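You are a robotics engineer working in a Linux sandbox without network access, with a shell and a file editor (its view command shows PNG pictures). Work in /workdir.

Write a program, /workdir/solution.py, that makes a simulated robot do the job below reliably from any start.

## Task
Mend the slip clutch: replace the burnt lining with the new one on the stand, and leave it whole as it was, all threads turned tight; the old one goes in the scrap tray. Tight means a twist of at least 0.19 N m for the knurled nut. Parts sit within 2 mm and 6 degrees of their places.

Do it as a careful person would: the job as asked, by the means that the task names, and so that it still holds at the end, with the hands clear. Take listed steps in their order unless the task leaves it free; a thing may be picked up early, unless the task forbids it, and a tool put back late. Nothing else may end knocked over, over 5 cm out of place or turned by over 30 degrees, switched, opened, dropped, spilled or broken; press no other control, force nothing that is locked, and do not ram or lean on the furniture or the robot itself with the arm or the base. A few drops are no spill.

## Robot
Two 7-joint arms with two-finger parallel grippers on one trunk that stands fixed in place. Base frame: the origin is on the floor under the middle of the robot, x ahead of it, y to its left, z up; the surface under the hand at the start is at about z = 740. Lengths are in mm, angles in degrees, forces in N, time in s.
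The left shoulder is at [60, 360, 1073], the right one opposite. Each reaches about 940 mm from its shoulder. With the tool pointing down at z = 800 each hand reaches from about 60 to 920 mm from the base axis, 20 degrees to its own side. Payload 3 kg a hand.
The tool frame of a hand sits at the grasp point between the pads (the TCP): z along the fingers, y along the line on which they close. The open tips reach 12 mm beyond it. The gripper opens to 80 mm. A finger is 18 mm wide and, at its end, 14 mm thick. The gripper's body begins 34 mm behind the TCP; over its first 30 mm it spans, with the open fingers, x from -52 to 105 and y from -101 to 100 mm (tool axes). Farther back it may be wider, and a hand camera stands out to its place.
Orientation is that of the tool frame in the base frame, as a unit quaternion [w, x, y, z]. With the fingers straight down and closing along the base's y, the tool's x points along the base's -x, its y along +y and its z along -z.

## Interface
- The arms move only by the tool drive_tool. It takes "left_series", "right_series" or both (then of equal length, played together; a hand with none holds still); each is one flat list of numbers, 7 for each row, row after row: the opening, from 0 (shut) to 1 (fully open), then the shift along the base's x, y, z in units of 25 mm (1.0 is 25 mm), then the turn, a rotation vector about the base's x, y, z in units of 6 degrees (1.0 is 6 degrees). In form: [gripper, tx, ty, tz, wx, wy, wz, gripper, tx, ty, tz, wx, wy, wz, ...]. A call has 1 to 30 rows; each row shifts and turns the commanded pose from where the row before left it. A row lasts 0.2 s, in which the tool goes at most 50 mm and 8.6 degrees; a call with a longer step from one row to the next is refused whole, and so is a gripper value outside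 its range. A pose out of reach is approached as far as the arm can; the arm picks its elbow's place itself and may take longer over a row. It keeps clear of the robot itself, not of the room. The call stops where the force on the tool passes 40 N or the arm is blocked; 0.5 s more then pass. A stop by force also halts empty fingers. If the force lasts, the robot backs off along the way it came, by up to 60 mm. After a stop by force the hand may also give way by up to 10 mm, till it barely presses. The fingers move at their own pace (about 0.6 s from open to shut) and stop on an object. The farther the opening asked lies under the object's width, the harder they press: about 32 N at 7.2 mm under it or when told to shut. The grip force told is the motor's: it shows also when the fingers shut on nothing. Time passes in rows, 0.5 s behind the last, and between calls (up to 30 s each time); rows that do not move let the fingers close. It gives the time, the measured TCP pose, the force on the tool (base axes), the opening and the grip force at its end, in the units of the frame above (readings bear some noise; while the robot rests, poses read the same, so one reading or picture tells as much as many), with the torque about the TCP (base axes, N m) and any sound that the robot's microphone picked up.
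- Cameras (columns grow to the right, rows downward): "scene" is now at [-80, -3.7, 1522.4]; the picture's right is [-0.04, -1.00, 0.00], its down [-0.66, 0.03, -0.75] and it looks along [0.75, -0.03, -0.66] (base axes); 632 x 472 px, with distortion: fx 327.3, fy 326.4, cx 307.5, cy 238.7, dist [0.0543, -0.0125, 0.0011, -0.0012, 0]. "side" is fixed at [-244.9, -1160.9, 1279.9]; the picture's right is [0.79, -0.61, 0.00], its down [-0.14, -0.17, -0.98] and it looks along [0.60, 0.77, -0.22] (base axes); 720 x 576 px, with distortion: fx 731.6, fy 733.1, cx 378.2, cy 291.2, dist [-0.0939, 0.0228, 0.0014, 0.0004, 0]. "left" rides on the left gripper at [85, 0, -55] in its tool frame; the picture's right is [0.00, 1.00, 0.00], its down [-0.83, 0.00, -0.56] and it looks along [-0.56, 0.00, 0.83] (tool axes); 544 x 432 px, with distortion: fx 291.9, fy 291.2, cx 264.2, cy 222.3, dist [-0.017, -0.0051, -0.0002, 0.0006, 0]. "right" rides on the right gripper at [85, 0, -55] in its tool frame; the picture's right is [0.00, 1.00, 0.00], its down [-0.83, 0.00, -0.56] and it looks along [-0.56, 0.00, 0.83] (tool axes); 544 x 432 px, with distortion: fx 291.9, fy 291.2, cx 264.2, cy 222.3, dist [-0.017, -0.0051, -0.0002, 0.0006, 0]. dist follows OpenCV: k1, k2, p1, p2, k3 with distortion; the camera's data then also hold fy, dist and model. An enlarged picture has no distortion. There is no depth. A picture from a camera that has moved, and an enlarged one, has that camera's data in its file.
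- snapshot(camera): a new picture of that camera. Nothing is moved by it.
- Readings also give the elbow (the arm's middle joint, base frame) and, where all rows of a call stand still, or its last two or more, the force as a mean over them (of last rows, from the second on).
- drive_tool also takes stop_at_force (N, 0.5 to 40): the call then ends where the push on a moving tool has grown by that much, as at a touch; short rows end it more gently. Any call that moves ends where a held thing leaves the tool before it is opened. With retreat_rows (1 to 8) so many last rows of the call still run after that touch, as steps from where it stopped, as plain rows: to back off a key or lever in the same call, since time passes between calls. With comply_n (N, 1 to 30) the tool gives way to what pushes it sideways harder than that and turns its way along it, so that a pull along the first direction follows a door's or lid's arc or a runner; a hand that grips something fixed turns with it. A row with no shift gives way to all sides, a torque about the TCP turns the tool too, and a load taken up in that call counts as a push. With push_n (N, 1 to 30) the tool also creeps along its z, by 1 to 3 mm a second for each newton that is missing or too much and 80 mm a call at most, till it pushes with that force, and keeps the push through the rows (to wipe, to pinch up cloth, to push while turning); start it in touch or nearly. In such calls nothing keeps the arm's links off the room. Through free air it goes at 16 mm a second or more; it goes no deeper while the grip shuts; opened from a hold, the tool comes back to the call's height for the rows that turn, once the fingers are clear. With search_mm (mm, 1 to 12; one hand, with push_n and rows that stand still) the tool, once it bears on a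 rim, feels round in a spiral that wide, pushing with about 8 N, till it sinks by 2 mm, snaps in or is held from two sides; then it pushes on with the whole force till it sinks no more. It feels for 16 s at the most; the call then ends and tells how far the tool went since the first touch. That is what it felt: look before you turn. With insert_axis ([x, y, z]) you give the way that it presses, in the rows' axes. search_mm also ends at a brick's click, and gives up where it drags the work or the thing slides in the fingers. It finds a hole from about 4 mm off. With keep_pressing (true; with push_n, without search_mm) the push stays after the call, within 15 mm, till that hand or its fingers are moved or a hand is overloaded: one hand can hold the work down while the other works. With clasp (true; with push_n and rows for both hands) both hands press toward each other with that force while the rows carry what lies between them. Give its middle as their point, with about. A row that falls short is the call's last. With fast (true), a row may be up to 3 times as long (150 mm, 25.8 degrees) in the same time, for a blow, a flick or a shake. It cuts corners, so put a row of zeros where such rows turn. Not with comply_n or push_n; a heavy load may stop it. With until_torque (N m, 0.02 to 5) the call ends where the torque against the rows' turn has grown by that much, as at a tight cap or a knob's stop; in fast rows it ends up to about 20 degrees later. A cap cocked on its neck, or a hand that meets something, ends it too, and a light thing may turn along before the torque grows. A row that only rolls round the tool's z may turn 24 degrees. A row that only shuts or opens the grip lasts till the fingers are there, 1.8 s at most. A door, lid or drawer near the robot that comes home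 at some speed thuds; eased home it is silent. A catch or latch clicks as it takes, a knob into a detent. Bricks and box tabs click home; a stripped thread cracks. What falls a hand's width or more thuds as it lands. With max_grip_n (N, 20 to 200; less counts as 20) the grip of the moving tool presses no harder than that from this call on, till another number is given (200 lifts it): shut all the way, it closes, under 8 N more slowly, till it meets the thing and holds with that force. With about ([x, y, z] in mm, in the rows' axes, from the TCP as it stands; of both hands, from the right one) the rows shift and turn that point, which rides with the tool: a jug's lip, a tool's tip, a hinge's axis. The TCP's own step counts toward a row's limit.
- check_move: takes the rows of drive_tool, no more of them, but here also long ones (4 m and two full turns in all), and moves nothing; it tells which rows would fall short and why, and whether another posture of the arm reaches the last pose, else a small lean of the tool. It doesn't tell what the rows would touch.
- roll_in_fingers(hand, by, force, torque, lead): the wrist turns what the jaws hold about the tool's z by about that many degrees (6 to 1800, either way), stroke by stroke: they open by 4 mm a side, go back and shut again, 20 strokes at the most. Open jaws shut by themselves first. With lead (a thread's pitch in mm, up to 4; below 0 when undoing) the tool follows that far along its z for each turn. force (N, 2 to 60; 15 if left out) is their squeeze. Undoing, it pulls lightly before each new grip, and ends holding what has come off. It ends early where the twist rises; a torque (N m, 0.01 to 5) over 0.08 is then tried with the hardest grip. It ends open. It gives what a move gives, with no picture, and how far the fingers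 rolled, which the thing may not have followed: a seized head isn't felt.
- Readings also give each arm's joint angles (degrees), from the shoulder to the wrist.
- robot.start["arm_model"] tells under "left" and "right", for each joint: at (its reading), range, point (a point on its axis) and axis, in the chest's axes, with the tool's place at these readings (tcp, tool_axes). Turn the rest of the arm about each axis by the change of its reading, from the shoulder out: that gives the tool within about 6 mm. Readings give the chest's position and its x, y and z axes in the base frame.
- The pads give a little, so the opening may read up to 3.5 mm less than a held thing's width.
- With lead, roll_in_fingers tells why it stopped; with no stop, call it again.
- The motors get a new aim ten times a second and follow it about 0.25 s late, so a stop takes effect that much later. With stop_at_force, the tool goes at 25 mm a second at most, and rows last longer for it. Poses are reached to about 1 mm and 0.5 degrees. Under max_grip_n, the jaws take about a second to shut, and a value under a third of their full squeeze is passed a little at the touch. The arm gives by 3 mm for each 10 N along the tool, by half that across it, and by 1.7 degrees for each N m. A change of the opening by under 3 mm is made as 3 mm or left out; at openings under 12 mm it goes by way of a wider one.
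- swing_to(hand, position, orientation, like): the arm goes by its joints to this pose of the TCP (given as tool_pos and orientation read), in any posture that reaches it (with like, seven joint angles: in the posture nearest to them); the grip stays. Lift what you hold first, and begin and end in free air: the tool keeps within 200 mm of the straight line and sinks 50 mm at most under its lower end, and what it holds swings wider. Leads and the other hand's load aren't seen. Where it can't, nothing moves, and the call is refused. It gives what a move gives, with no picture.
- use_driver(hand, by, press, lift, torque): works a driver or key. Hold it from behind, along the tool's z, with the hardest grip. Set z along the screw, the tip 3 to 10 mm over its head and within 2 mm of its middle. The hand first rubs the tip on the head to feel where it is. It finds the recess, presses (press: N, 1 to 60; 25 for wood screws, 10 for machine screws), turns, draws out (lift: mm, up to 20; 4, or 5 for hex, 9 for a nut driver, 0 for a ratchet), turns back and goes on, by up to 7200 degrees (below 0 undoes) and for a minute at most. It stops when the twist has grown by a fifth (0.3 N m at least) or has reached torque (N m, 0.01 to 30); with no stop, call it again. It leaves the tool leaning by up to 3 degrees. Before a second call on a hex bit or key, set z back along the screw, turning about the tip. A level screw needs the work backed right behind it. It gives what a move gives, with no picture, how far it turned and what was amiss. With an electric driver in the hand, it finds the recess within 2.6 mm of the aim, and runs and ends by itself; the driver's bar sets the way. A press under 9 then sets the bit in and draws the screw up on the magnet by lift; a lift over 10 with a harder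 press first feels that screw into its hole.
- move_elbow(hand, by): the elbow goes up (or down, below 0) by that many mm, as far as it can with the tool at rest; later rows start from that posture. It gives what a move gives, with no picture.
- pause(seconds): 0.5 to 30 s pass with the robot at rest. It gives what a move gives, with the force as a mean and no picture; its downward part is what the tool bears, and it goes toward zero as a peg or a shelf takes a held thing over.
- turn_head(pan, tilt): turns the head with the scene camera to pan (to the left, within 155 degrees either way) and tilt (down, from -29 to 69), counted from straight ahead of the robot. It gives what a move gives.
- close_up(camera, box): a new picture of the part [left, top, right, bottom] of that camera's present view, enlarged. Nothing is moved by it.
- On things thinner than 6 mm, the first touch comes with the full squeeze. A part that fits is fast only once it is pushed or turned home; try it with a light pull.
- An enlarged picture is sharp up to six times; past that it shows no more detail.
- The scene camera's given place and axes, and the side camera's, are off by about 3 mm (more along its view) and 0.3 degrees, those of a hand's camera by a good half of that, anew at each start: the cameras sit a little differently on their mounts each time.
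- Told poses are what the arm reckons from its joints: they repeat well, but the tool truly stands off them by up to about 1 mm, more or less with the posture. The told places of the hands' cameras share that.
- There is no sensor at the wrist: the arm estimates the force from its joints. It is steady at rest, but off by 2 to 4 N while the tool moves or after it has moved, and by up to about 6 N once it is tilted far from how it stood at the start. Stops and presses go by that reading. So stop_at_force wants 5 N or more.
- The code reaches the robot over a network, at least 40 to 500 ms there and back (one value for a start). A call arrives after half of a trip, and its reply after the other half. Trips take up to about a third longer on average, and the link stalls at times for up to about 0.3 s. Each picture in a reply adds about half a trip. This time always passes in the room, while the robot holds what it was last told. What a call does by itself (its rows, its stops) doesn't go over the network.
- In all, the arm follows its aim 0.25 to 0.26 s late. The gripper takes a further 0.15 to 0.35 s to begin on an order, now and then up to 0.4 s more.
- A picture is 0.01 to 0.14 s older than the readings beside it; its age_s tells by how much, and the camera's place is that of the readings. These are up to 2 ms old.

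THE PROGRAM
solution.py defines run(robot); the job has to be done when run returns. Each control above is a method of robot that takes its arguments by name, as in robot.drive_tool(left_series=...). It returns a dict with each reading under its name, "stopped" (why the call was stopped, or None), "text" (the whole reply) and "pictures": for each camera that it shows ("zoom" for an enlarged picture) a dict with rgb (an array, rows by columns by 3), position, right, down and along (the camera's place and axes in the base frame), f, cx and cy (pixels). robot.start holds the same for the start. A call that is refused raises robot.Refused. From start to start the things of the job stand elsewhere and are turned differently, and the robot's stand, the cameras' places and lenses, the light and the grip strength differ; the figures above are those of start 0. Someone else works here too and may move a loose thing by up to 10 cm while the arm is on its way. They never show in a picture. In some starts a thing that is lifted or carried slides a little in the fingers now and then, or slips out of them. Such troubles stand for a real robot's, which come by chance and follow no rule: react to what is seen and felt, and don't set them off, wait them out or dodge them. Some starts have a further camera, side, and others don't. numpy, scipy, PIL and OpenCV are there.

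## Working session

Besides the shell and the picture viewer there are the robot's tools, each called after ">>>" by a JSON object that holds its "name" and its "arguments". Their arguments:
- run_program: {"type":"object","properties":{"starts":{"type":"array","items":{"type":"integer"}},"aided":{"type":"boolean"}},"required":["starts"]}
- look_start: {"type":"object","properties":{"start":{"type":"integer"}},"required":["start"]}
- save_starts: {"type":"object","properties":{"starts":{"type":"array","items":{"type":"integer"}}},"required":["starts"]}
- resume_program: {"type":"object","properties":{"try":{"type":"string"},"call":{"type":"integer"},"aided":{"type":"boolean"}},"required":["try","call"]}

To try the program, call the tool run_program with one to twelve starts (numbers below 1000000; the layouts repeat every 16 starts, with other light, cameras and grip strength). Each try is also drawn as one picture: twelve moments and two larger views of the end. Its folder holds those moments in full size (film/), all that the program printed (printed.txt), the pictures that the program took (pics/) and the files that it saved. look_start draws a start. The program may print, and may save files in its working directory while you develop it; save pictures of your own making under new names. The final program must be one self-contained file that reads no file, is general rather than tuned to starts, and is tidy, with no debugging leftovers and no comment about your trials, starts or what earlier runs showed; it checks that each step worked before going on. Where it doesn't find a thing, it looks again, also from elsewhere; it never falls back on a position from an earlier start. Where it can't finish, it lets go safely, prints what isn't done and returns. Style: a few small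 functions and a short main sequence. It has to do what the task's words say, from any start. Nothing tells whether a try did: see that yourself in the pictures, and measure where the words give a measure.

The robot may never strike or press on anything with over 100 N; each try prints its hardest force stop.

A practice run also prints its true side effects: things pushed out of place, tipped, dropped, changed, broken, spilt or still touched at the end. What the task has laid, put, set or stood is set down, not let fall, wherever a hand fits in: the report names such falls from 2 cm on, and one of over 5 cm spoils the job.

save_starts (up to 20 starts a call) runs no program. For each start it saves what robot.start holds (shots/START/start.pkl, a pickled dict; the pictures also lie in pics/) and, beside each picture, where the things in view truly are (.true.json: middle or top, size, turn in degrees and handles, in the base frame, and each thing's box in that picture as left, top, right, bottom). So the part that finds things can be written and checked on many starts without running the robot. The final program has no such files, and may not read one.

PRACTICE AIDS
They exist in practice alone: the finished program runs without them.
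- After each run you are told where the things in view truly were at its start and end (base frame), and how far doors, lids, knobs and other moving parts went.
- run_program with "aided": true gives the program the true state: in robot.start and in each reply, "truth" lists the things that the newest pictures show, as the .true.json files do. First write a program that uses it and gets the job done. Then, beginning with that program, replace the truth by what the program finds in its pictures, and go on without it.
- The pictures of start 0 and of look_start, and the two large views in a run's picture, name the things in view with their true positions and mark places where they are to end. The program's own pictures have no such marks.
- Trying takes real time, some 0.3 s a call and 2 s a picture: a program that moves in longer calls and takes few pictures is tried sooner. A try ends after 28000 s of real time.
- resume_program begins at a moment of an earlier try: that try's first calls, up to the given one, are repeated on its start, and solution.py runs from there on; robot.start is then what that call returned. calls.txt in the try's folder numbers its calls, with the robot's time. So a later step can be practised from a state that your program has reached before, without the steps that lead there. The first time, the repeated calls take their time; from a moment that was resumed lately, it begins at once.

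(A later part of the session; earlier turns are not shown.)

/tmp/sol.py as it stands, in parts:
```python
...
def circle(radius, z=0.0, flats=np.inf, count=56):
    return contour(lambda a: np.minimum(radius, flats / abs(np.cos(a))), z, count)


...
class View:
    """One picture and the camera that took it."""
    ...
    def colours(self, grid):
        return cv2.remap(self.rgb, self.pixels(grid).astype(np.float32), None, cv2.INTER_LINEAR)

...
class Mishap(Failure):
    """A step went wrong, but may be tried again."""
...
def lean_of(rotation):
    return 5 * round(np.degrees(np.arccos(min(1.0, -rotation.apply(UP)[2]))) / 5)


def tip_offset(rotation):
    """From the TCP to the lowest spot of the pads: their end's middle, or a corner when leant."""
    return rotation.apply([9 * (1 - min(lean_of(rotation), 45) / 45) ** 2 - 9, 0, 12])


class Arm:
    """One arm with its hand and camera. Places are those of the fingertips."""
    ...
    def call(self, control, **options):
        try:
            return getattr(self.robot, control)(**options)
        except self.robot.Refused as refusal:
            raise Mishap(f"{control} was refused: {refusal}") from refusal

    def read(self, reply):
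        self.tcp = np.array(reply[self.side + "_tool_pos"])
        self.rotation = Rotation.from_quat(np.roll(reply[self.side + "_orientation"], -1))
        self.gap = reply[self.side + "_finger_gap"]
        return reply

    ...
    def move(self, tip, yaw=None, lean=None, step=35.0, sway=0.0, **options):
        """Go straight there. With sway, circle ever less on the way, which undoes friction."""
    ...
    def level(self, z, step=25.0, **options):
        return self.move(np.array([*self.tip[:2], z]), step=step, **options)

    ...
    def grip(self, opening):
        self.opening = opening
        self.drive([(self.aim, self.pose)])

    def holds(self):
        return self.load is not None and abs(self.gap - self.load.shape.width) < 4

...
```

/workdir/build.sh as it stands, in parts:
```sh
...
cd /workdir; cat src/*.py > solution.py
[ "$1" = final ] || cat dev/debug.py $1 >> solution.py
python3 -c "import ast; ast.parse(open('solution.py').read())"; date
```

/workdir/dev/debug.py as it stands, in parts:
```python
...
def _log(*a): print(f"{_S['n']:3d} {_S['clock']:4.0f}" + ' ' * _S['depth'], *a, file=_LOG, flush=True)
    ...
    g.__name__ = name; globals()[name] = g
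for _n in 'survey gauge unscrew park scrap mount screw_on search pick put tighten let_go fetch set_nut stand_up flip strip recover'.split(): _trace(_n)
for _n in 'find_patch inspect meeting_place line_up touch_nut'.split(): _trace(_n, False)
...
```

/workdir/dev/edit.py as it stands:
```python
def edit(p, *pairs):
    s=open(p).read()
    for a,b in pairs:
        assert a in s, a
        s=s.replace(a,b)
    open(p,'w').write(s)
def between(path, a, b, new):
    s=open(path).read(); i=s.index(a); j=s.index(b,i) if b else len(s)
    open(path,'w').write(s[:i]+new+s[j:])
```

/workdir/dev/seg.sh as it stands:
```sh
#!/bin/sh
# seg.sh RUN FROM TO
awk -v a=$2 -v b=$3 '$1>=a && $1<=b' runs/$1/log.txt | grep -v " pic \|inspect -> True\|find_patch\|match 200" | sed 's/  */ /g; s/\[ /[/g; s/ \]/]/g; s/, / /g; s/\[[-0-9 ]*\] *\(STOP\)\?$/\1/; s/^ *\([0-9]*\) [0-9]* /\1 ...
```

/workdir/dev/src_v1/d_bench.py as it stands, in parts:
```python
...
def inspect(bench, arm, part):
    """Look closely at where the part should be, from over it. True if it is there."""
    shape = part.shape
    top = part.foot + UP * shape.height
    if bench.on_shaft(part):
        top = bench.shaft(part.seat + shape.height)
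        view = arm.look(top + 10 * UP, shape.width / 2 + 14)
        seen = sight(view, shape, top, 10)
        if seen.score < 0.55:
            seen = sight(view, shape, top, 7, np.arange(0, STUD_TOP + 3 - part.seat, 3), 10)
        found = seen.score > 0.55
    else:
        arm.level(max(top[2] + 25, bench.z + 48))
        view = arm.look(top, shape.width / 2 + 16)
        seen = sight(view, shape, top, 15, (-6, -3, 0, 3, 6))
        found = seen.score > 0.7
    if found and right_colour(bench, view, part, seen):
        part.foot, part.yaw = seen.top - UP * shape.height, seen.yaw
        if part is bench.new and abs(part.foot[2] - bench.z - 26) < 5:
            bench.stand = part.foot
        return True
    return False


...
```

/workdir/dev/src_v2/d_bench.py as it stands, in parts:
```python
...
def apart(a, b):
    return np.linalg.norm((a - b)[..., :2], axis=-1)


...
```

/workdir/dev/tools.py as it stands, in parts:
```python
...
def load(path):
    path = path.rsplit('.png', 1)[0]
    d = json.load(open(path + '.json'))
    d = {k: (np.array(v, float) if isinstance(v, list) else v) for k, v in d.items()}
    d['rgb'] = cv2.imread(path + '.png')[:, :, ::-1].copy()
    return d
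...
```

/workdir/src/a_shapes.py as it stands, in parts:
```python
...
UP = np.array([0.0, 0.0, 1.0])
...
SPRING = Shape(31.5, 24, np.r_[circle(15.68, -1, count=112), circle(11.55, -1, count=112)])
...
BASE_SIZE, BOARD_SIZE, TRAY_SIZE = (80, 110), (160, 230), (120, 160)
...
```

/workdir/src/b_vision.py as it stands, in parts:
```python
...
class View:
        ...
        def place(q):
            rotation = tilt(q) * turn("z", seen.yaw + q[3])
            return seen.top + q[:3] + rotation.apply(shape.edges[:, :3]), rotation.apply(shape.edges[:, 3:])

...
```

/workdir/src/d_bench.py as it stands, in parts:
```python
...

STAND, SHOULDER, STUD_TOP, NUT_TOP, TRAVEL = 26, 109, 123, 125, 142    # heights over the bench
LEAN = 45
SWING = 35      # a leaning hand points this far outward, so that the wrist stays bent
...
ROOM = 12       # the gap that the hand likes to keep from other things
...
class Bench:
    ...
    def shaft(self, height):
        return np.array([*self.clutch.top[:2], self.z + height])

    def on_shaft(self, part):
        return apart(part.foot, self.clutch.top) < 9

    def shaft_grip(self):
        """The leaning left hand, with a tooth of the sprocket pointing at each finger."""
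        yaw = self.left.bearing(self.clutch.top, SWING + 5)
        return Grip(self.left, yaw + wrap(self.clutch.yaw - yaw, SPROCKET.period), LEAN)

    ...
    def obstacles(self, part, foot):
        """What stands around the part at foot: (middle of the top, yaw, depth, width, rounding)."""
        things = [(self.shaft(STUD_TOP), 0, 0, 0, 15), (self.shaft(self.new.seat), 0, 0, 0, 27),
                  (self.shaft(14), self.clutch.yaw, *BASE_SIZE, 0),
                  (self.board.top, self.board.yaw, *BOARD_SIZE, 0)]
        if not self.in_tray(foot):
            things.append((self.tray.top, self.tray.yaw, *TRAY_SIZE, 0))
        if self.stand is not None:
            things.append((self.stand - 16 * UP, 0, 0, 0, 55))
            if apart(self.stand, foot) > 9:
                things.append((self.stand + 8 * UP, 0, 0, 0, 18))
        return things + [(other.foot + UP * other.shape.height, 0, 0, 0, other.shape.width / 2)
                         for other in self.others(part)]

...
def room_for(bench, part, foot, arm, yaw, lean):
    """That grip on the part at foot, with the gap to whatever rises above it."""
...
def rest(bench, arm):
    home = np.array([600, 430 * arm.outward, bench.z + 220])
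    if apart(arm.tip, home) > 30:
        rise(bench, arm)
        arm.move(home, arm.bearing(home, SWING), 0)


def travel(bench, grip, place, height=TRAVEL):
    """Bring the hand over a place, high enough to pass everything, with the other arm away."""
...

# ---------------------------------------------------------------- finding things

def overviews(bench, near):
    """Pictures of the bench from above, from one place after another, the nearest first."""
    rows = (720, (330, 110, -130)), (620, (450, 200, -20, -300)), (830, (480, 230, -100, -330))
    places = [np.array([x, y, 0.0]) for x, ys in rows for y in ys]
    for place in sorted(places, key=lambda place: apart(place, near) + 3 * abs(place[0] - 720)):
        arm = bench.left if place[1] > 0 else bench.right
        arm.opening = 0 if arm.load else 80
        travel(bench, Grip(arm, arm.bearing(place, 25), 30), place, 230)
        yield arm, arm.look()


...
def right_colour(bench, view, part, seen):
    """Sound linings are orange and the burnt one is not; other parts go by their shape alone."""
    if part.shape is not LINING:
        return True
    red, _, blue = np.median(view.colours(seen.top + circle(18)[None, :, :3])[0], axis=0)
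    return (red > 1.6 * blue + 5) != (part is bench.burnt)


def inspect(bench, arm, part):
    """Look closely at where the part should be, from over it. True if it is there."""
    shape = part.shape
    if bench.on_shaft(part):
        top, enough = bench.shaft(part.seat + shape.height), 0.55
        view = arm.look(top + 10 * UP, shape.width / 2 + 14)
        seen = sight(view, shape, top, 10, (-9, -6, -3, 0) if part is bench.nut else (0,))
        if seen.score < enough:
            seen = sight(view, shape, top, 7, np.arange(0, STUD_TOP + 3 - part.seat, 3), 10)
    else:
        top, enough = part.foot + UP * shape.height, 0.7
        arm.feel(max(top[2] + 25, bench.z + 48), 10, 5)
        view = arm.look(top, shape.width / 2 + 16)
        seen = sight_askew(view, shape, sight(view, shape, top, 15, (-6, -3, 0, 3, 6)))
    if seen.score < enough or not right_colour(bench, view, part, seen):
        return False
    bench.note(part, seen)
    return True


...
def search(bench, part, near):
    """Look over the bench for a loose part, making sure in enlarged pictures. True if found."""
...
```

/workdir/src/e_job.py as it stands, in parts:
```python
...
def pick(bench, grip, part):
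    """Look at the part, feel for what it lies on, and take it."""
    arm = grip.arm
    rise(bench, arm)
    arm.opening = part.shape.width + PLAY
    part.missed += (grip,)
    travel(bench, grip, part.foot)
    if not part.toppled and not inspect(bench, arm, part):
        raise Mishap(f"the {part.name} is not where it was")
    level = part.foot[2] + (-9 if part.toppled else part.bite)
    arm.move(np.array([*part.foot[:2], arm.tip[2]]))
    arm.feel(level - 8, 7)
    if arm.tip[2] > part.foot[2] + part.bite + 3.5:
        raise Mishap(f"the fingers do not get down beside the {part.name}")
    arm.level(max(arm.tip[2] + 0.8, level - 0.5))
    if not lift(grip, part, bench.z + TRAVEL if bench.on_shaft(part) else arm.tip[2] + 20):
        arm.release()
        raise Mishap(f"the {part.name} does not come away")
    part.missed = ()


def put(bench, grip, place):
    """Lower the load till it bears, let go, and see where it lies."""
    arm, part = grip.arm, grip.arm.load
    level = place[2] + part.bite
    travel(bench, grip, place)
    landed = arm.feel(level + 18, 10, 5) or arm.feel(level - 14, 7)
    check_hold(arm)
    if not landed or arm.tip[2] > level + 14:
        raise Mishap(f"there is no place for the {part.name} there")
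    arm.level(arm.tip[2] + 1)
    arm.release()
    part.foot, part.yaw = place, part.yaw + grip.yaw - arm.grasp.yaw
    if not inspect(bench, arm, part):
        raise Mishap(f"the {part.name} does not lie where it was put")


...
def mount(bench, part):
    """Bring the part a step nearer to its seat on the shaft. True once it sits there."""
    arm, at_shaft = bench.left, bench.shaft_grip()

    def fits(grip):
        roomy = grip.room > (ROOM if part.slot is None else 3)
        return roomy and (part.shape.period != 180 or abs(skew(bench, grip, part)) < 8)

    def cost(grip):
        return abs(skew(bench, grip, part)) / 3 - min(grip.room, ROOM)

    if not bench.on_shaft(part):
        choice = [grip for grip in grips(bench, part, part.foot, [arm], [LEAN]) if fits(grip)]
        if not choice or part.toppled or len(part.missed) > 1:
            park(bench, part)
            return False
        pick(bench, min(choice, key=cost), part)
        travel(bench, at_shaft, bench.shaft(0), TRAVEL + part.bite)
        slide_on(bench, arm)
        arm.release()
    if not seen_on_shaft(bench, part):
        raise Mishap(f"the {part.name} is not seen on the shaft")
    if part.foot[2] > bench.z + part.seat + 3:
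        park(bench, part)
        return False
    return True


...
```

>>> {"name": "run_program", "arguments": {"starts": [1,2,3,4,5,6,9,10], "aided": true}}

```text
start 1: the program ran to its end; ended at 924 s after 256 calls; force stops 0; side effects: none; picture: runs/021_start1/film.png
truly, at the start (base frame, mm): lining middle [849.0, -31.0, 769.0], turned -57.0 degrees; clutch sprocket middle [790.0, 150.0, 800.0], turned -90.0 degrees; lining middle [790.0, 150.0, 807.0], turned -90.0 degrees; pressure plate middle [790.0, 150.0, 814.0], turned -90.0 degrees; clutch spring middle [790.0, 150.0, 830.0], turned -90.0 degrees; keyed washer middle [790.0, 150.0, 845.0], turned -90.0 degrees; knurled nut middle [790.0, 150.0, 857.0], turned -90.0 degrees; burnt lining middle [790.0, 150.0, 793.0], turned -90.0 degrees; scrap tray top [680.0, -110.0, 744.0], turned -90.0 degrees; scrap tray middle [680.0, -110.0, 760.0], turned -90.0 degrees
truly, at the end (base frame, mm): lining middle [849.0, -31.0, 769.0], turned -57.0 degrees; clutch sprocket middle [790.0, 150.0, 800.0], turned -90.0 degrees; lining middle [790.0, 150.0, 807.0], turned -90.0 degrees; pressure plate middle [790.0, 150.0, 814.0], turned -90.0 degrees; clutch spring middle [791.0, 149.0, 830.0], turned -89.0 degrees; keyed washer middle [774.0, 261.0, 753.0], turned -115.0 degrees; knurled nut middle [803.0, 465.0, 763.0], turned 143.0 degrees; burnt lining middle [790.0, 150.0, 793.0], turned -90.0 degrees; scrap tray top [680.0, -110.0, 744.0], turned -90.0 degrees; ribbed board middle [760.0, 380.0, 747.0], turned -90.0 degrees; scrap tray middle [680.0, -110.0, 760.0], turned -90.0 degrees
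Stopped, because the fingers do not get down beside the keyed washer. Not done: park the keyed washer, park the spring, park the pressure plate, park the upper lining, park the sprocket, scrap the burnt lining, mount the new lining, mount the sprocket, mount the upper lining, mount the pressure plate, mount the spring, mount the keyed washer, mount the knurled nut, tighten the knurled nut.

start 2: the program ran to its end; ended at 1380 s after 504 calls; force stops 0; side effects: none; picture: runs/021_start2/film.png
truly, at the start (base frame, mm): lining middle [762.0, -13.0, 769.0], turned -91.0 degrees; clutch sprocket middle [790.0, 100.0, 800.0], turned -90.0 degrees; lining middle [790.0, 100.0, 807.0], turned -90.0 degrees; pressure plate middle [790.0, 100.0, 814.0], turned -90.0 degrees; clutch spring middle [790.0, 100.0, 830.0], turned -90.0 degrees; keyed washer middle [790.0, 100.0, 845.0], turned -90.0 degrees; knurled nut middle [790.0, 100.0, 857.0], turned -90.0 degrees; burnt lining middle [790.0, 100.0, 793.0], turned -90.0 degrees; scrap tray top [680.0, -160.0, 744.0], turned -90.0 degrees; scrap tray middle [680.0, -160.0, 760.0], turned -90.0 degrees; stand middle [762.0, -13.0, 757.0], turned -91.0 degrees; ribbed board middle [760.0, 330.0, 747.0], turned -90.0 degrees
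truly, at the end (base frame, mm): lining middle [790.0, 100.0, 793.0], turned -89.0 degrees; clutch sprocket middle [790.0, 100.0, 800.0], turned -90.0 degrees; lining middle [790.0, 100.0, 807.0], turned 31.0 degrees; pressure plate middle [790.0, 100.0, 814.0], turned -91.0 degrees; clutch spring middle [985.0, 280.0, 756.0], turned -159.0 degrees; keyed washer middle [805.0, 352.0, 758.0], turned -81.0 degrees; knurled nut middle [804.0, 415.0, 763.0], turned 130.0 degrees; burnt lining middle [679.0, -159.0, 747.0], turned -132.0 degrees; scrap tray top [680.0, -160.0, 744.0], turned -90.0 degrees; ribbed board middle [760.0, 330.0, 747.0], turned -90.0 degrees; scrap tray middle [680.0, -160.0, 760.0], turned -90.0 degrees
Stopped, because the spring is not where it was. Not done: mount the spring, mount the keyed washer, mount the knurled nut, tighten the knurled nut.

start 3: the program ran to its end; ended at 1113 s after 270 calls; force stops 0; side effects: none; picture: runs/021_start3/film.png
truly, at the start (base frame, mm): lining middle [843.0, -59.0, 769.0], turned -97.0 degrees; clutch sprocket middle [790.0, 150.0, 800.0], turned -90.0 degrees; lining middle [790.0, 150.0, 807.0], turned -90.0 degrees; pressure plate middle [790.0, 150.0, 814.0], turned -90.0 degrees; clutch spring middle [790.0, 150.0, 830.0], turned -90.0 degrees; keyed washer middle [790.0, 150.0, 845.0], turned -90.0 degrees; knurled nut middle [790.0, 150.0, 857.0], turned -90.0 degrees; burnt lining middle [790.0, 150.0, 793.0], turned -90.0 degrees; scrap tray top [680.0, -110.0, 744.0], turned -90.0 degrees; ribbed board middle [760.0, 380.0, 747.0], turned -90.0 degrees; scrap tray middle [680.0, -110.0, 760.0], turned -90.0 degrees
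truly, at the end (base frame, mm): lining middle [843.0, -59.0, 769.0], turned -97.0 degrees; clutch sprocket middle [790.0, 150.0, 800.0], turned -90.0 degrees; lining middle [790.0, 150.0, 807.0], turned -90.0 degrees; pressure plate middle [790.0, 150.0, 814.0], turned -90.0 degrees; clutch spring middle [790.0, 150.0, 830.0], turned -90.0 degrees; keyed washer middle [796.0, 255.0, 751.0], turned -81.0 degrees; knurled nut middle [805.0, 465.0, 763.0], turned 143.0 degrees; burnt lining middle [790.0, 150.0, 793.0], turned -90.0 degrees; scrap tray top [680.0, -110.0, 744.0], turned -90.0 degrees; ribbed board middle [760.0, 380.0, 747.0], turned -90.0 degrees; scrap tray middle [680.0, -110.0, 760.0], turned -90.0 degrees
Stopped, because the fingers do not get down beside the keyed washer. Not done: park the keyed washer, park the spring, park the pressure plate, park the upper lining, park the sprocket, scrap the burnt lining, mount the new lining, mount the sprocket, mount the upper lining, mount the pressure plate, mount the spring, mount the keyed washer, mount the knurled nut, tighten the knurled nut.

start 4: the program ran to its end; ended at 1727 s after 686 calls; force stops 0; side effects: none; picture: runs/021_start4/film.png
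truly, at the start (base frame, mm): lining middle [825.0, -102.0, 769.0], turned -121.0 degrees; clutch sprocket middle [790.0, 150.0, 800.0], turned -90.0 degrees; lining middle [790.0, 150.0, 807.0], turned -90.0 degrees; pressure plate middle [790.0, 150.0, 814.0], turned -90.0 degrees; clutch spring middle [790.0, 150.0, 830.0], turned -90.0 degrees; keyed washer middle [790.0, 150.0, 845.0], turned -90.0 degrees; knurled nut middle [790.0, 150.0, 857.0], turned -90.0 degrees; burnt lining middle [790.0, 150.0, 793.0], turned -90.0 degrees; scrap tray top [680.0, -110.0, 744.0], turned -90.0 degrees; scrap tray middle [680.0, -110.0, 760.0], turned -90.0 degrees; stand middle [825.0, -102.0, 757.0], turned -121.0 degrees
truly, at the end (base frame, mm): lining middle [790.0, 150.0, 793.0], turned -108.0 degrees; clutch sprocket middle [790.0, 150.0, 800.0], turned -141.0 degrees; lining middle [790.0, 150.0, 807.0], turned -88.0 degrees; pressure plate middle [790.0, 150.0, 814.0], turned -90.0 degrees; clutch spring middle [789.0, 150.0, 830.0], turned -129.0 degrees; keyed washer middle [790.0, 150.0, 845.0], turned 90.0 degrees; knurled nut middle [790.0, 150.0, 857.0], turned 104.0 degrees; burnt lining middle [679.0, -109.0, 747.0], turned -45.0 degrees; scrap tray top [680.0, -110.0, 744.0], turned -90.0 degrees; ribbed board middle [760.0, 381.0, 747.0], turned -90.0 degrees; scrap tray middle [680.0, -110.0, 760.0], turned -90.0 degrees

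start 5: the program ran to its end; ended at 1756 s after 613 calls; force stops 0; side effects: cl nut was dropped, not set down; cl sprocket was dropped, not set down; cl plate was dropped, not set down; picture: runs/021_start5/film.png
truly, at the start (base frame, mm): lining middle [907.0, -169.0, 769.0], turned -67.0 degrees; clutch sprocket middle [790.0, 50.0, 800.0], turned -90.0 degrees; lining middle [790.0, 50.0, 807.0], turned -90.0 degrees; pressure plate middle [790.0, 50.0, 814.0], turned -90.0 degrees; clutch spring middle [790.0, 50.0, 830.0], turned -90.0 degrees; keyed washer middle [790.0, 50.0, 845.0], turned -90.0 degrees; knurled nut middle [790.0, 50.0, 857.0], turned -90.0 degrees; burnt lining middle [790.0, 50.0, 793.0], turned -90.0 degrees; scrap tray top [680.0, -210.0, 744.0], turned -90.0 degrees; scrap tray middle [680.0, -210.0, 760.0], turned -90.0 degrees; ribbed board middle [760.0, 280.0, 747.0], turned -90.0 degrees
truly, at the end (base frame, mm): lining middle [790.0, 50.0, 793.0], turned -49.0 degrees; clutch sprocket middle [790.0, 50.0, 800.0], turned -90.0 degrees; lining middle [790.0, 50.0, 807.0], turned -95.0 degrees; pressure plate middle [790.0, 50.0, 814.0], turned -90.0 degrees; clutch spring middle [790.0, 50.0, 830.0], turned -113.0 degrees; keyed washer middle [790.0, 51.0, 845.0], turned -90.0 degrees; knurled nut middle [790.0, 50.0, 857.0], turned -129.0 degrees; burnt lining middle [683.0, -211.0, 747.0], turned -132.0 degrees; scrap tray top [680.0, -210.0, 744.0], turned -90.0 degrees; scrap tray middle [680.0, -210.0, 760.0], turned -90.0 degrees; ribbed board middle [760.0, 281.0, 747.0], turned -90.0 degrees

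start 6: the program ran to its end; ended at 786 s after 258 calls; force stops 1, the hardest at 40 N; side effects: cl sprocket on the floor; picture: runs/021_start6/film.png
truly, at the start (base frame, mm): lining middle [813.0, -24.0, 769.0], turned -101.0 degrees; clutch sprocket middle [790.0, 100.0, 800.0], turned -90.0 degrees; lining middle [790.0, 100.0, 807.0], turned -90.0 degrees; pressure plate middle [790.0, 100.0, 814.0], turned -90.0 degrees; clutch spring middle [790.0, 100.0, 830.0], turned -90.0 degrees; keyed washer middle [790.0, 100.0, 845.0], turned -90.0 degrees; knurled nut middle [790.0, 100.0, 857.0], turned -90.0 degrees; burnt lining middle [790.0, 100.0, 793.0], turned -90.0 degrees; scrap tray top [680.0, -160.0, 744.0], turned -90.0 degrees; scrap tray middle [680.0, -160.0, 760.0], turned -90.0 degrees; ribbed board middle [760.0, 330.0, 747.0], turned -90.0 degrees
truly, at the end (base frame, mm): lining middle [813.0, -24.0, 769.0], turned -101.0 degrees; clutch sprocket middle [1139.0, 964.0, 4.0], turned 17.0 degrees; lining middle [722.0, 329.0, 758.0], turned -83.0 degrees; pressure plate middle [721.0, 405.0, 759.0], turned -77.0 degrees; clutch spring middle [805.0, 288.0, 767.0], turned -116.0 degrees; keyed washer middle [805.0, 352.0, 758.0], turned -81.0 degrees; knurled nut middle [805.0, 414.0, 763.0], turned -151.0 degrees; burnt lining middle [790.0, 100.0, 793.0], turned -90.0 degrees; scrap tray top [680.0, -160.0, 744.0], turned -90.0 degrees; ribbed board middle [759.0, 325.0, 747.0], turned -90.0 degrees; scrap tray middle [680.0, -160.0, 760.0], turned -90.0 degrees
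Stopped, because the sprocket is nowhere to be seen within reach. Not done: park the sprocket, scrap the burnt lining, mount the new lining, mount the sprocket, mount the upper lining, mount the pressure plate, mount the spring, mount the keyed washer, mount the knurled nut, tighten the knurled nut.

start 9: the program ran to its end; ended at 1447 s after 455 calls; force stops 0; side effects: none; picture: runs/021_start9/film.png
truly, at the start (base frame, mm): lining middle [814.0, -74.0, 769.0], turned -103.0 degrees; clutch sprocket middle [790.0, 150.0, 800.0], turned -90.0 degrees; lining middle [790.0, 150.0, 807.0], turned -90.0 degrees; pressure plate middle [790.0, 150.0, 814.0], turned -90.0 degrees; clutch spring middle [790.0, 150.0, 830.0], turned -90.0 degrees; keyed washer middle [790.0, 150.0, 845.0], turned -90.0 degrees; knurled nut middle [790.0, 150.0, 857.0], turned -90.0 degrees; burnt lining middle [790.0, 150.0, 793.0], turned -90.0 degrees; scrap tray top [680.0, -110.0, 744.0], turned -90.0 degrees; scrap tray middle [680.0, -110.0, 760.0], turned -90.0 degrees; ribbed board middle [760.0, 380.0, 747.0], turned -90.0 degrees
truly, at the end (base frame, mm): lining middle [814.0, -74.0, 769.0], turned -103.0 degrees; clutch sprocket middle [790.0, 150.0, 800.0], turned -90.0 degrees; lining middle [790.0, 150.0, 807.0], turned -90.0 degrees; pressure plate middle [790.0, 150.0, 814.0], turned -90.0 degrees; clutch spring middle [816.0, 223.0, 756.0], turned -95.0 degrees; keyed washer middle [806.0, 394.0, 758.0], turned 106.0 degrees; knurled nut middle [804.0, 464.0, 763.0], turned 138.0 degrees; burnt lining middle [790.0, 150.0, 793.0], turned -90.0 degrees; scrap tray top [680.0, -110.0, 744.0], turned -90.0 degrees; ribbed board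 middle [760.0, 381.0, 747.0], turned -90.0 degrees; scrap tray middle [680.0, -110.0, 760.0], turned -90.0 degrees; slip clutch leaflet middle [973.0, 228.0, 873.0], turned -90.0 degrees
Stopped, because the fingers do not get down beside the spring. Not done: park the spring, park the pressure plate, park the upper lining, park the sprocket, scrap the burnt lining, mount the new lining, mount the sprocket, mount the upper lining, mount the pressure plate, mount the spring, mount the keyed washer, mount the knurled nut, tighten the knurled nut.

start 10: the program ran to its end; ended at 823 s after 302 calls; force stops 0; side effects: none; picture: runs/021_start10/film.png
truly, at the start (base frame, mm): lining middle [791.0, -23.0, 769.0], turned -90.0 degrees; clutch sprocket middle [790.0, 100.0, 800.0], turned -90.0 degrees; lining middle [790.0, 100.0, 807.0], turned -90.0 degrees; pressure plate middle [790.0, 100.0, 814.0], turned -90.0 degrees; clutch spring middle [790.0, 100.0, 830.0], turned -90.0 degrees; keyed washer middle [790.0, 100.0, 845.0], turned -90.0 degrees; knurled nut middle [790.0, 100.0, 857.0], turned -90.0 degrees; burnt lining middle [790.0, 100.0, 793.0], turned -90.0 degrees; scrap tray top [680.0, -160.0, 744.0], turned -90.0 degrees; scrap tray middle [680.0, -160.0, 760.0], turned -90.0 degrees; stand middle [791.0, -23.0, 757.0], turned -90.0 degrees; ribbed board middle [760.0, 330.0, 747.0], turned -90.0 degrees
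truly, at the end (base frame, mm): lining middle [791.0, -23.0, 769.0], turned -90.0 degrees; clutch sprocket middle [790.0, 100.0, 800.0], turned -91.0 degrees; lining middle [790.0, 100.0, 807.0], turned -91.0 degrees; pressure plate middle [790.0, 100.0, 814.0], turned -91.0 degrees; clutch spring middle [791.0, 100.0, 830.0], turned -90.0 degrees; keyed washer middle [790.0, 100.0, 845.0], turned -90.0 degrees; knurled nut middle [791.0, 163.0, 755.0], turned 100.0 degrees; burnt lining middle [790.0, 100.0, 793.0], turned -91.0 degrees; scrap tray top [680.0, -160.0, 744.0], turned -90.0 degrees; ribbed board middle [760.0, 330.0, 747.0], turned -90.0 degrees; scrap tray middle [680.0, -160.0, 760.0], turned -90.0 degrees
Stopped, because the fingers do not get down beside the knurled nut. Not done: park the knurled nut, park the keyed washer, park the spring, park the pressure plate, park the upper lining, park the sprocket, scrap the burnt lining, mount the new lining, mount the sprocket, mount the upper lining, mount the pressure plate, mount the spring, mount the keyed washer, mount the knurled nut, tighten the knurled nut.
```

```bash
cd /workdir; cat > dev/drops.py <<'E'
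import sys,glob,re
for d in sorted(glob.glob('runs/%s_*'%sys.argv[1])):
    L=open(d+'/log.txt').read().split('\n'); print('==',d[9:])
    ev=[]
    for i,l in enumerate(L):
        if 'DROP' in l:
            name=re.search(r'DROP (.*) \d+ \d+',l).group(1); key=name.split()[-1]
            t=[x for x in L[i-8:i+30] if ' T ' in x and key in x and not re.search(r', 8[6-9]\d\.0\)',x)]
            ev.append([l.split()[0], key, re.sub(r'\.0|,','',t[0][t[0].index('('):]) if t else '?', []])
        elif 'FALSE' in l: print(l)
        elif '!!' in l and ev and 'DROP' not in L[i-1]: ev[-1][3].append(re.sub(r".*\('the (.*)'\)",r'\1',l))
    for e in ev: print(' ',*e[:3], {m[-28:]:e[3].count(m) for m in e[3]} or '')
E
python3 dev/drops.py 021; grep -h " colour " runs/021_*/log.txt | sed 's/.*colour \([a-z]*\) lining \[\(.*\)\].*/\1 \2/' | awk '{r=($2-5)/$4; k=($1=="burnt"); if(!(k in lo)||r<lo[k])lo[k]=r; if(r>hi[k])hi[k]=r} END{for(k in lo) print k, lo[k], hi[k]}'
```

```text
== start1
 64  276 !! FALSE ON SHAFT knurled nut
  75 washer (773 262 753) -122 33 {'down beside the keyed washer': 10, 'd washer is not where it was': 1}
== start10
  78 nut (791 163 755) 100 155 {'rled nut is not where it was': 4, ' down beside the knurled nut': 7}
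== start2
 64  294 !! FALSE ON SHAFT knurled nut
 82  334 !! FALSE ON SHAFT keyed washer
  129 lining (775 192 747) 83 170 
  326 spring (865 255 760) -121 125 {'spring is not where it was': 10, 't get down beside the spring': 1}
== start3
 64  287 !! FALSE ON SHAFT knurled nut
  75 washer (796 260 753) -83 32 {'d washer is not where it was': 3, 'down beside the keyed washer': 8}
== start4
108  381 !! FALSE ON SHAFT keyed washer
  75 washer (792 252 751) 80 157 
  119 spring (801 291 767) -85 0 
  202 sprocket (758 236 744) -100 0 
  267 lining (676 33 743) -113 0 
  316 lining (731 37 743) -110 0 
  382 sprocket (720 303 779) -112 0 
  472 plate (722 457 779) -72 0 
  520 spring (804 341 786) -76 0 {'t get down beside the spring': 2}
== start5
106  379 !! FALSE ON SHAFT keyed washer
  56 nut (798 183 763) -126 0 
  117 spring (796 137 752) -90 0 {'oes not lie where it was put': 1}
  193 plate (789 139 744) -86 0 
  360 sprocket (722 206 759) -94 0 
  430 plate (722 357 779) -81 0 
  498 spring (805 242 788) -123 0 
== start6
 64  319 !! FALSE ON SHAFT knurled nut
 82  354 !! FALSE ON SHAFT keyed washer
  93 spring (790 101 830) -90 0 
  218 sprocket (1139 964 4) 17 180 {'here to be seen within reach': 1}
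== start9
264  966 !! FALSE ON SHAFT keyed washer
  75 washer (797 262 754) -83 35 {'d washer is not where it was': 3, 'down beside the keyed washer': 7}
  275 spring (816 224 756) -95 90 {'t get down beside the spring': 11}
0 2.0367 2.62845
1 0.968476 1.42202
```

```bash
cd /workdir && for s in 9 10 3 4; do echo == $s; grep "PICK\|STOP\|do not get" runs/021_start$s/log.txt | grep -B2 "do not get" | grep -v "do not\|^--" | sed 's/  */ /g; s/ gap.*//; s/^ *[0-9]* [0-9]* //' | paste - - | tail -9 | cut -c1-110; done; for s in 1 2 4 6; do grep -B4 "FALSE" runs/021_start$s/log.txt | grep refine | sed 's/  */ /g' | cut -c1-110; done;  dev/seg.sh 021_start6 209 222 | head -24
```

```text
== 9
PICK left(1,0) room -20 spring	. l [815.3 224. 784.9] (1,0)
PICK left(362,0) room -19 spring	. l [815.4 226.9 772.8] (2,0)
PICK left(181,0) room -19 spring	. l [816.8 225.5 770.6] (-179,0)
PICK left(1,0) room -19 spring	. l [815.6 225. 788.3] (1,0)
PICK left(361,0) room -19 spring	. l [815.7 226.6 774.6] (2,0)
PICK left(181,0) room -19 spring	. l [817. 225.1 770.8] (-180,0)
PICK left(1,0) room -19 spring	. l [815.9 226.1 785.1] (1,0)
PICK left(362,0) room -19 spring	. l [815.1 226. 783.1] (1,0)
PICK left(182,0) room -20 spring	. l [815.1 225. 770.3] (-179,0)
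== 10
PICK left(85,0) room -13 knurled nut	. l [793. 163.9 790.1] (85,0)
. l [791. 165.3 813.1] (-25,15)	. l [791.6 164.4 801.1] (-25,15)
PICK left(255,5) room -14 knurled nut	. l [790.4 155. 766.1] (-105,5)
. l [792.4 166.9 817.4] (4,5)	. l [791.8 166.4 817.7] (5,5)
PICK left(125,0) room -12 knurled nut	. l [792.4 163.7 760.6] (125,0)
PICK left(85,0) room -13 knurled nut	. l [791.9 164.1 790.2] (85,0)
. l [791. 164.1 814.4] (-25,15)	. l [791.1 164.6 814.3] (-26,15)
== 3
PICK left(72,0) room 25 keyed washer	. l [796.3 259.9 755.3] (73,0)
PICK left(102,0) room 24 keyed washer	. l [796.5 259.8 755.3] (103,0)
PICK left(222,0) room 23 keyed washer	. l [795.3 256.6 755.3] (-138,0)
PICK left(72,0) room 22 keyed washer	. l [795.3 256.2 755.1] (73,0)
PICK left(102,0) room 20 keyed washer	. l [797.5 257.1 755.1] (102,0)
PICK left(132,0) room 20 keyed washer	. l [795.3 255.9 755.5] (132,0)
PICK left(222,0) room 19 keyed washer	. l [794.5 254.7 755.3] (-138,0)
PICK left(-18,30) room -0 keyed washer	. l [796.1 254.4 755.9] (-17,30)
== 4
PICK left(49,45) room 6 spring	. l [800. 290.4 781.1] (50,45)
PICK left(50,45) room 9 spring	. l [798.7 289.5 781.8] (50,45)
 64 276 refine 37 <[791.7 152.02 868.9 ] yaw -0.0 s 0.42 lean [-0. -0.]> rough 0.64
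 64 276 refine 37 <[791.33 152.47 872.19] yaw 0.0 s 0.55 lean [ -1.2 -16.5]> rough 0.52
 64 294 refine 37 <[791.73 102.25 865.11] yaw 0.0 s 0.54 lean [-0. -0.]> rough 0.66
 64 294 refine 37 <[792.3 103.48 872.72] yaw 0.0 s 0.55 lean [ -2.2 -17.7]> rough 0.56
 82 334 refine 39 <[789.67 101.49 845.29] yaw 0.1 s 0.61 lean [ 0. -0.]> rough 0.66
108 381 refine 39 <[789.32 151.34 845.84] yaw -0.2 s 0.43 lean [ 0. -0.]> rough 0.62
108 381 refine 39 <[793.29 151.98 855.98] yaw 6.1 s 0.71 lean [-0.5 -2.1]> rough 0.73
 64 319 refine 37 <[791.81 103.17 870.06] yaw -0.0 s 0.43 lean [-0. -0.]> rough 0.63
 64 319 refine 37 <[791.83 103.29 872.22] yaw 0.0 s 0.55 lean [ 0. -16.1]> rough 0.55
 82 354 refine 39 <[790. 100.03 845.54] yaw 0.1 s 0.47 lean [ 0. -0.]> rough 0.64
 82 354 refine 39 <[793.7 101.68 857.31] yaw 11.4 s 0.74 lean [-0.7 -2.2]> rough 0.72
209 . l [789.8 99.6 881.6] (26,45) gap 71.2 f [-0.2 -1.4 2.3] 
210 . l [789.5 100.2 837.7] (26,45) gap 71.2 f [-0.8 -1.2 3.2] 
211 . l [789.9 100.5 792.6] (26,45) gap 71.2 f [0.1 -0.8 1.8] 
212 . l [789.7 99.6 788.3] (26,45) gap 71.2 f [0.4 -1.2 2.0] 
213 . l [789.7 99.9 795.7] (26,45) gap 71.2 f [0.3 -1.0 1.8] 
214 . l [789.7 100. 795.6] (26,45) gap 59.5 f [0.4 -1.1 1.8] 
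215 . l [789.9 100.3 882.] (26,45) gap 59.5 f [-0.3 -1.6 0.6] 
215 T clutch sprocket (790.0 100.0 886.0) -90.0 0
215 PUT left(26,45) room 12 [722.1 254.5 755.]
216 . l [721.8 254.8 881.6] (26,45) gap 66.5 f [0.1 -0.2 1.9] 
216 >> ['heard: thud thud']
216 T clutch sprocket (704.0 962.0 29.0) 116.0 123
216 T lining (722.0 329.0 758.0) -83.0 0
216 T pressure plate (721.0 405.0 759.0) -77.0 0
216 T clutch spring (805.0 288.0 767.0) -116.0 0
216 T keyed washer (805.0 352.0 758.0) -81.0 0
216 T knurled nut (805.0 414.0 763.0) -151.0 0
216 T ribbed board (759.0 325.0 747.0) -90.0 0
217 . r [599.7 -430.1 960.1] (-42,0) gap 80.0 f [0.3 -2.1 0.2] 
217 T clutch sprocket (1139.0 964.0 4.0) 17.0 180
218 !! DROP sprocket 5 5
218 !! Mishap('the left hand did not get over [722. 255.]')
218 RECOVER sprocket
219 . l [721.8 254.9 881.6] (26,45) gap 0.0 f [0.0 -0.2 1.9] 
```

```bash
cd /workdir && cat src/*.py > /tmp/sol.py; cat > /tmp/t.py <<'E'
import sys,glob,re; sys.path[:0]=['/tmp','dev']
from sol import *; from tools import load
R={}; S={}
for d in sorted(glob.glob('runs/01[89]_*')):
    zs=sorted(glob.glob(d+'/pics/*_zoom.png')); k=-1
    for l in open(d+'/log.txt'):
        if 'pic close_up' in l: k+=1
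        m=re.search(r'refine ([\d.]+) <\[(.*?)\] yaw \S+ s ([\d.]+)',l)
        if m and m.group(1)!='12':
            w=float(m.group(1)); top=np.array(m.group(2).split(),float); s=float(m.group(3))
            r,g,b=np.median(View(load(zs[k])).colours(top+circle(min(w/2-2,20))[None,:,:3])[0],axis=0)
            key=(w, w==47 and (r-5)/b<1.7)
            R.setdefault(key,[]).append((r-5)/b)
            S.setdefault((key,'shaft' if 788<top[2]<866 and abs(top[0]-790)<5 else 'held' if top[2]>866 else 'loose'),[]).append(s)
for k in sorted(R): print(k, np.sort(R[k])[[0,1,2,-3,-2,-1]], '|', *[f'{w} {np.sort(S[k,w])[:3]}' for w in ('shaft','held','loose') if (k,w) in S])
E
python3 /tmp/t.py
```

```text
(31.5, False) [1.53 1.57 1.65 5.37 5.48 5.82] | shaft [0.75 0.78 0.78] held [0.79 0.81 0.81] loose [0.28 0.32 0.53]
(37.0, False) [0.82 0.82 0.82 1.06 1.06 1.07] | shaft [0.77 0.79 0.79] held [0.89 0.9  0.91] loose [0.8  0.83 0.83]
(39.0, False) [1.33 1.38 1.48 2.33 2.33 2.36] | shaft [0.88 0.89 0.89] held [0.91 0.91 0.92] loose [0.89 0.92 0.95]
(47.0, np.False_) [1.72 1.8  1.82 2.66 2.66 2.69] | shaft [0.73 0.73 0.74] held [0.88 0.89 0.9 ] loose [0.83 0.83 0.83]
(47.0, np.True_) [0.83 0.88 0.89 1.45 1.53 1.63] | shaft [0.69 0.71 0.73] loose [0.16 0.17 0.83]
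(50.0, False) [0.75 0.75 0.75 0.99 1.   1.01] | shaft [0.67 0.67 0.69] held [0.93 0.94 0.94] loose [0.96 0.96 0.96]
(60.0, False) [0.84 0.84 0.84 1.09 1.89 1.93] | shaft [0.78 0.78 0.79] held [0.96 0.97 0.97] loose [0.39 0.39 0.88]
```

```bash
cd /workdir && sed -i 's|key=(w, w==47 and (r-5)/b<1.7)|key=(w, bool(w==47 and r-b<45))|; s|R.setdefault(key,\[\]).append((r-5)/b)|s>.6 and R.setdefault(key,[]).append(r-b)|; s|, .|., \*\[f.*||' /tmp/t.py 2>/dev/null; python3 - <<'E'
s=open('/tmp/t.py').read()
s=s.replace("key=(w, w==47 and (r-5)/b<1.7)","key=(w, bool(w==47 and r-b<45))").replace("R.setdefault(key,[]).append((r-5)/b)","s>.6 and R.setdefault(key,[]).append((round(r-b),round(r)))")
s=s[:s.index('for k in sorted(R)')]+"for k in sorted(R): x=sorted(R[k]); print(k,len(x),x[:4],x[-4:])\n"
open('/tmp/t.py','w').write(s)
E
python3 /tmp/t.py
```

```text
(31.5, False) 138 [(29, 72), (30, 79), (34, 78), (40, 74)] [(129, 172), (130, 158), (132, 180), (133, 179)]
(37.0, False) 134 [(-24, 148), (-24, 196), (-23, 128), (-23, 151)] [(17, 203), (17, 216), (18, 209), (18, 244)]
(39.0, False) 134 [(25, 88), (29, 92), (35, 99), (41, 108)] [(135, 234), (139, 241), (142, 252), (143, 253)]
(47.0, False) 274 [(45, 87), (46, 87), (46, 87), (46, 97)] [(111, 193), (118, 194), (121, 201), (123, 194)]
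(47.0, True) 96 [(-6, 57), (-3, 76), (-2, 58), (-1, 60)] [(22, 50), (43, 82), (44, 83), (44, 88)]
(50.0, False) 133 [(-26, 99), (-26, 124), (-26, 134), (-26, 135)] [(4, 153), (4, 158), (5, 168), (6, 163)]
(60.0, False) 140 [(-28, 189), (-25, 168), (-23, 156), (-22, 151)] [(21, 226), (22, 217), (23, 224), (23, 232)]
```

```bash
cd /workdir && dev/seg.sh 021_start4 520 570 130 | grep "refine\|T clutch spring\|!!\|PICK\|STOP" | head -22; echo; dev/seg.sh 021_start5 117 175 130 | grep "refine\|T clutch spring\|!!\|PICK\|PUT\|STOP" | head -30
```

```text
520 !! DROP spring 2 6
520 !! Mishap('the left hand did not get over [790. 150.]')
533 refine 31.5 <[797.32 288.07 780.84] yaw 0.0 s 0.82 lean [-0. -2.3]> rough 0.86
533 PICK left(49,45) room 6 spring
536 refine 31.5 <[799.2 290.41 778.25] yaw -0.0 s 1.00 lean [0. 0.]> rough 0.94
538 . l [800. 290.4 781.1] (50,45) gap 42.5 f [2.0 0.8 2.3] STOP
538 !! Mishap('the fingers do not get down beside the spring')
551 refine 31.5 <[797.19 291.76 781.27] yaw -0.0 s 0.95 lean [-0.2 -1.2]> rough 0.92
551 PICK left(50,45) room 9 spring
554 refine 31.5 <[799.11 290.56 778.26] yaw -0.0 s 0.96 lean [0. 0.]> rough 0.93
556 . l [798.7 289.5 781.8] (50,45) gap 42.5 f [1.3 -0.9 2.8] STOP
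556 !! Mishap('the fingers do not get down beside the spring')
569 refine 31.5 <[797.29 291.71 781.43] yaw -0.0 s 0.93 lean [-0.3 -1.3]> rough 0.91
569 PICK left(85,0) room 36 spring

117 !! DROP spring 3 6
117 !! Mishap('the left hand did not get over [806. 241.]')
132 refine 31.5 <[795.67 135.23 767.29] yaw 0.0 s 0.99 lean [0.8 -0.1]> rough 0.97
132 PICK left(83,0) room 3 spring
135 refine 31.5 <[796.14 137.24 762.37] yaw -0.0 s 0.69 lean [0. -0.]> rough 0.86
135 refine 31.5 <[796.1 138.41 763.37] yaw 0.0 s 0.74 lean [-1. -3.4]> rough 0.88
140 T clutch spring (797.0 137.0 752.0) -90.0 0
141 T clutch spring (796.0 136.0 773.0) -90.0 0
141 PUT left(26,0) room 12 [805.7 240.7 754.]
142 T clutch spring (796.0 137.0 885.0) -90.0 0
143 T clutch spring (805.0 240.0 885.0) -147.0 0
144 T clutch spring (805.0 240.0 785.0) -147.0 0
145 . l [806.4 240.9 763.2] (26,0) gap 31.0 f [-2.9 -1.7 1.4] STOP
145 T clutch spring (805.0 240.0 767.0) -147.0 0
146 T clutch spring (804.0 241.0 768.0) -147.0 0
147 T clutch spring (804.0 240.0 767.0) -147.0 1
149 refine 31.5 <[804.48 239.69 775.32] yaw 0.0 s 0.67 lean [-0. -0.]> rough 0.80
149 refine 31.5 <[805.67 240.2 777.69] yaw -0.0 s 0.67 lean [-5.2 -4.4]> rough 0.81
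149 !! Mishap('the spring does not lie where it was put')
162 refine 31.5 <[803.9 241.26 782.27] yaw -0.0 s 0.80 lean [-1. -0.4]> rough 0.92
162 PICK left(1,0) room 34 spring
165 refine 31.5 <[805.03 239.16 777.44] yaw 0.0 s 0.77 lean [-0. -0.]> rough 0.79
170 T clutch spring (804.0 239.0 767.0) -148.0 1
171 T clutch spring (804.0 239.0 787.0) -148.0 1
171 PUT left(26,0) room 12 [805.2 241.5 754.]
172 T clutch spring (804.0 239.0 885.0) -148.0 1
173 T clutch spring (804.0 241.0 887.0) -123.0 1
174 T clutch spring (804.0 241.0 786.0) -123.0 1
175 . l [804.9 241.8 762.2] (26,0) gap 31.1 f [-0.7 -0.1 4.2] STOP
175 T clutch spring (805.0 242.0 767.0) -123.0 1
```

```bash
cd /workdir && python3 - <<'E'
import sys; sys.path.insert(0,'dev')
from edit import *
D='src/d_bench.py'; J='src/e_job.py'
edit(D,('STAND, SHOULDER, STUD_TOP, NUT_TOP, TRAVEL = 26, 109, 123, 125, 142    # heights over the bench\n',
'''STAND, SHOULDER, STUD_TOP, NUT_TOP = 26, 109, 123, 125      # heights over the bench
LOW, HIGH = 52, 142     # heights at which to pass over loose things, and over the shaft
'''),
('''        things = [(self.shaft(STUD_TOP), 0, 0, 0, 15), (self.shaft(self.new.seat), 0, 0, 0, 27),
                  (self.shaft(14), self.clutch.yaw, *BASE_SIZE, 0),
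''','''        things = [(self.shaft(NUT_TOP), 0, 0, 0, 27),
                  (self.shaft(14), self.clutch.yaw, *BASE_SIZE, 0),
'''),
('(red > 1.6 * blue + 5)','(red > 1.25 * blue + 21)'),
('top, enough = bench.shaft(part.seat + shape.height), 0.55','top = bench.shaft(part.seat + shape.height)'),
('top, enough = part.foot + UP * shape.height, 0.7','top = part.foot + UP * shape.height'),
('''    shape = part.shape
    if bench.on_shaft(part):''','''    shape, enough = part.shape, 0.6
    if bench.on_shaft(part):'''),
('''# ---------------------------------------------------------------- finding things''','''def carry(bench, grip, place):
    """Bring the load over a place by way of a lane in front of the clutch. It is kept low
    wherever the hand has room for that, so that it cannot fall far."""
    arm, part, lean = grip.arm, grip.arm.load, lean_of(grip.arm.pose)
    rest(bench, bench.right if arm is bench.left else bench.left)
    lane = bench.clutch.top[0] - 95, np.inf
    here = np.r_[arm.tip[:2], arm.yaw]
    for goal in (np.r_[np.minimum(here[:2], lane), arm.yaw], np.r_[np.minimum(place[:2], lane), grip.yaw],
                 np.r_[place[:2], grip.yaw]):
        room = min(room_for(bench, part, np.array([x, y, bench.z + LOW]), arm, yaw, lean).room
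                   for x, y, yaw in np.linspace(here, goal, 15))
        z = bench.z + part.bite + (LOW if room > ROOM and lean == arm.grasp.lean else HIGH)
        if any(goal != here) and not (arm.level(z) and arm.move(np.r_[goal[:2], z], goal[2], step=20)):
            raise Mishap(f"the {part.name} did not get over {np.round(place[:2])}")
        here = goal
    if lean != grip.lean:
        arm.move(arm.tip, lean=grip.lean)


# ---------------------------------------------------------------- finding things'''))
edit(J,('''    travel(bench, grip, place)
    landed''','''    carry(bench, grip, place)
    landed'''),
('travel(bench, at_shaft, bench.shaft(0), TRAVEL + part.bite)','carry(bench, bench.shaft_grip(), bench.shaft(0))'),
('    arm, at_shaft = bench.left, bench.shaft_grip()\n','    arm = bench.left\n'),
('part.foot[2] + part.bite + 3.5','part.foot[2] + part.bite + 8'))
edit('dev/debug.py',("for _n in 'survey gauge","for _n in 'carry survey gauge"))
E
sed -i 's/\bTRAVEL\b/HIGH/g' src/*.py
cat > dev/x_drop.py <<'E'

import random as _rnd
_rng = _rnd.Random()
_drive = Arm.drive
_P = dict(left=None, mean=1100)
def _dropdrive(self, path, **o):
    """drop at a hazard per mm of path"""
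    if self.load and self.holds() and not o and len(path) > 1:
        pts = [self.aim] + [a for a, _ in path]
        for k in range(len(path)):
            tip = pts[k + 1] + tip_offset(path[k][1])
            w = (3 if self.load.shape is SPRING else 1) * (1.6 if tip[2] > 830 else .6) * (apart(tip, _P['bench'].clutch.top) > 35)
            if _rng.random() < w * np.linalg.norm(pts[k + 1] - pts[k]) / _P['mean'] and k < 24:
                k += 1
                series, aim, pose = [], self.aim, self.pose
                rows = [(aim, pose)] * 2 + path[:k + 2]
                for i, (a, p) in enumerate(rows):
                    series += np.r_[(self.load.shape.width + 6) / 80 * (i >= k), np.round(a - aim, 1) / 25, (p * pose.inv()).as_rotvec(degrees=True) / 6].tolist(); aim, pose = a, p
                self.read(self.call('drive_tool', **{self.side + '_series': series})); self.aim, self.pose = self.tcp, pose
                self.call('pause', seconds=3)
                r = self.call('snapshot', camera='scene')
                _log('!! DROP', self.load.name, k, int(tip[2]))
                return False
    return _drive(self, path, **o)
Arm.drive = _dropdrive
_survey = survey
def survey(bench): _P['bench'] = bench; _survey(bench)
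_run0 = _run
def _run(robot):
    _rng.seed(int(robot.start['left_tool_pos'][0] * 10) + int(robot.start['pictures']['left']['rgb'].sum())); _run0(robot)
E
sed -i "s/ev.append(\[l.split()\[0\], key,/ev.append([l.split()[0], key+' z'+l.split()[-1],/; s/t=\[x for x in L\[i-8:i+30\] if/t=[x for x in L[i-12:i+30] if x and int(x.split()[0])>=int(l.split()[0])-2 and/" dev/drops.py
./build.sh dev/x_drop.py
```

```text
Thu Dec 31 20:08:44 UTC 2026
```

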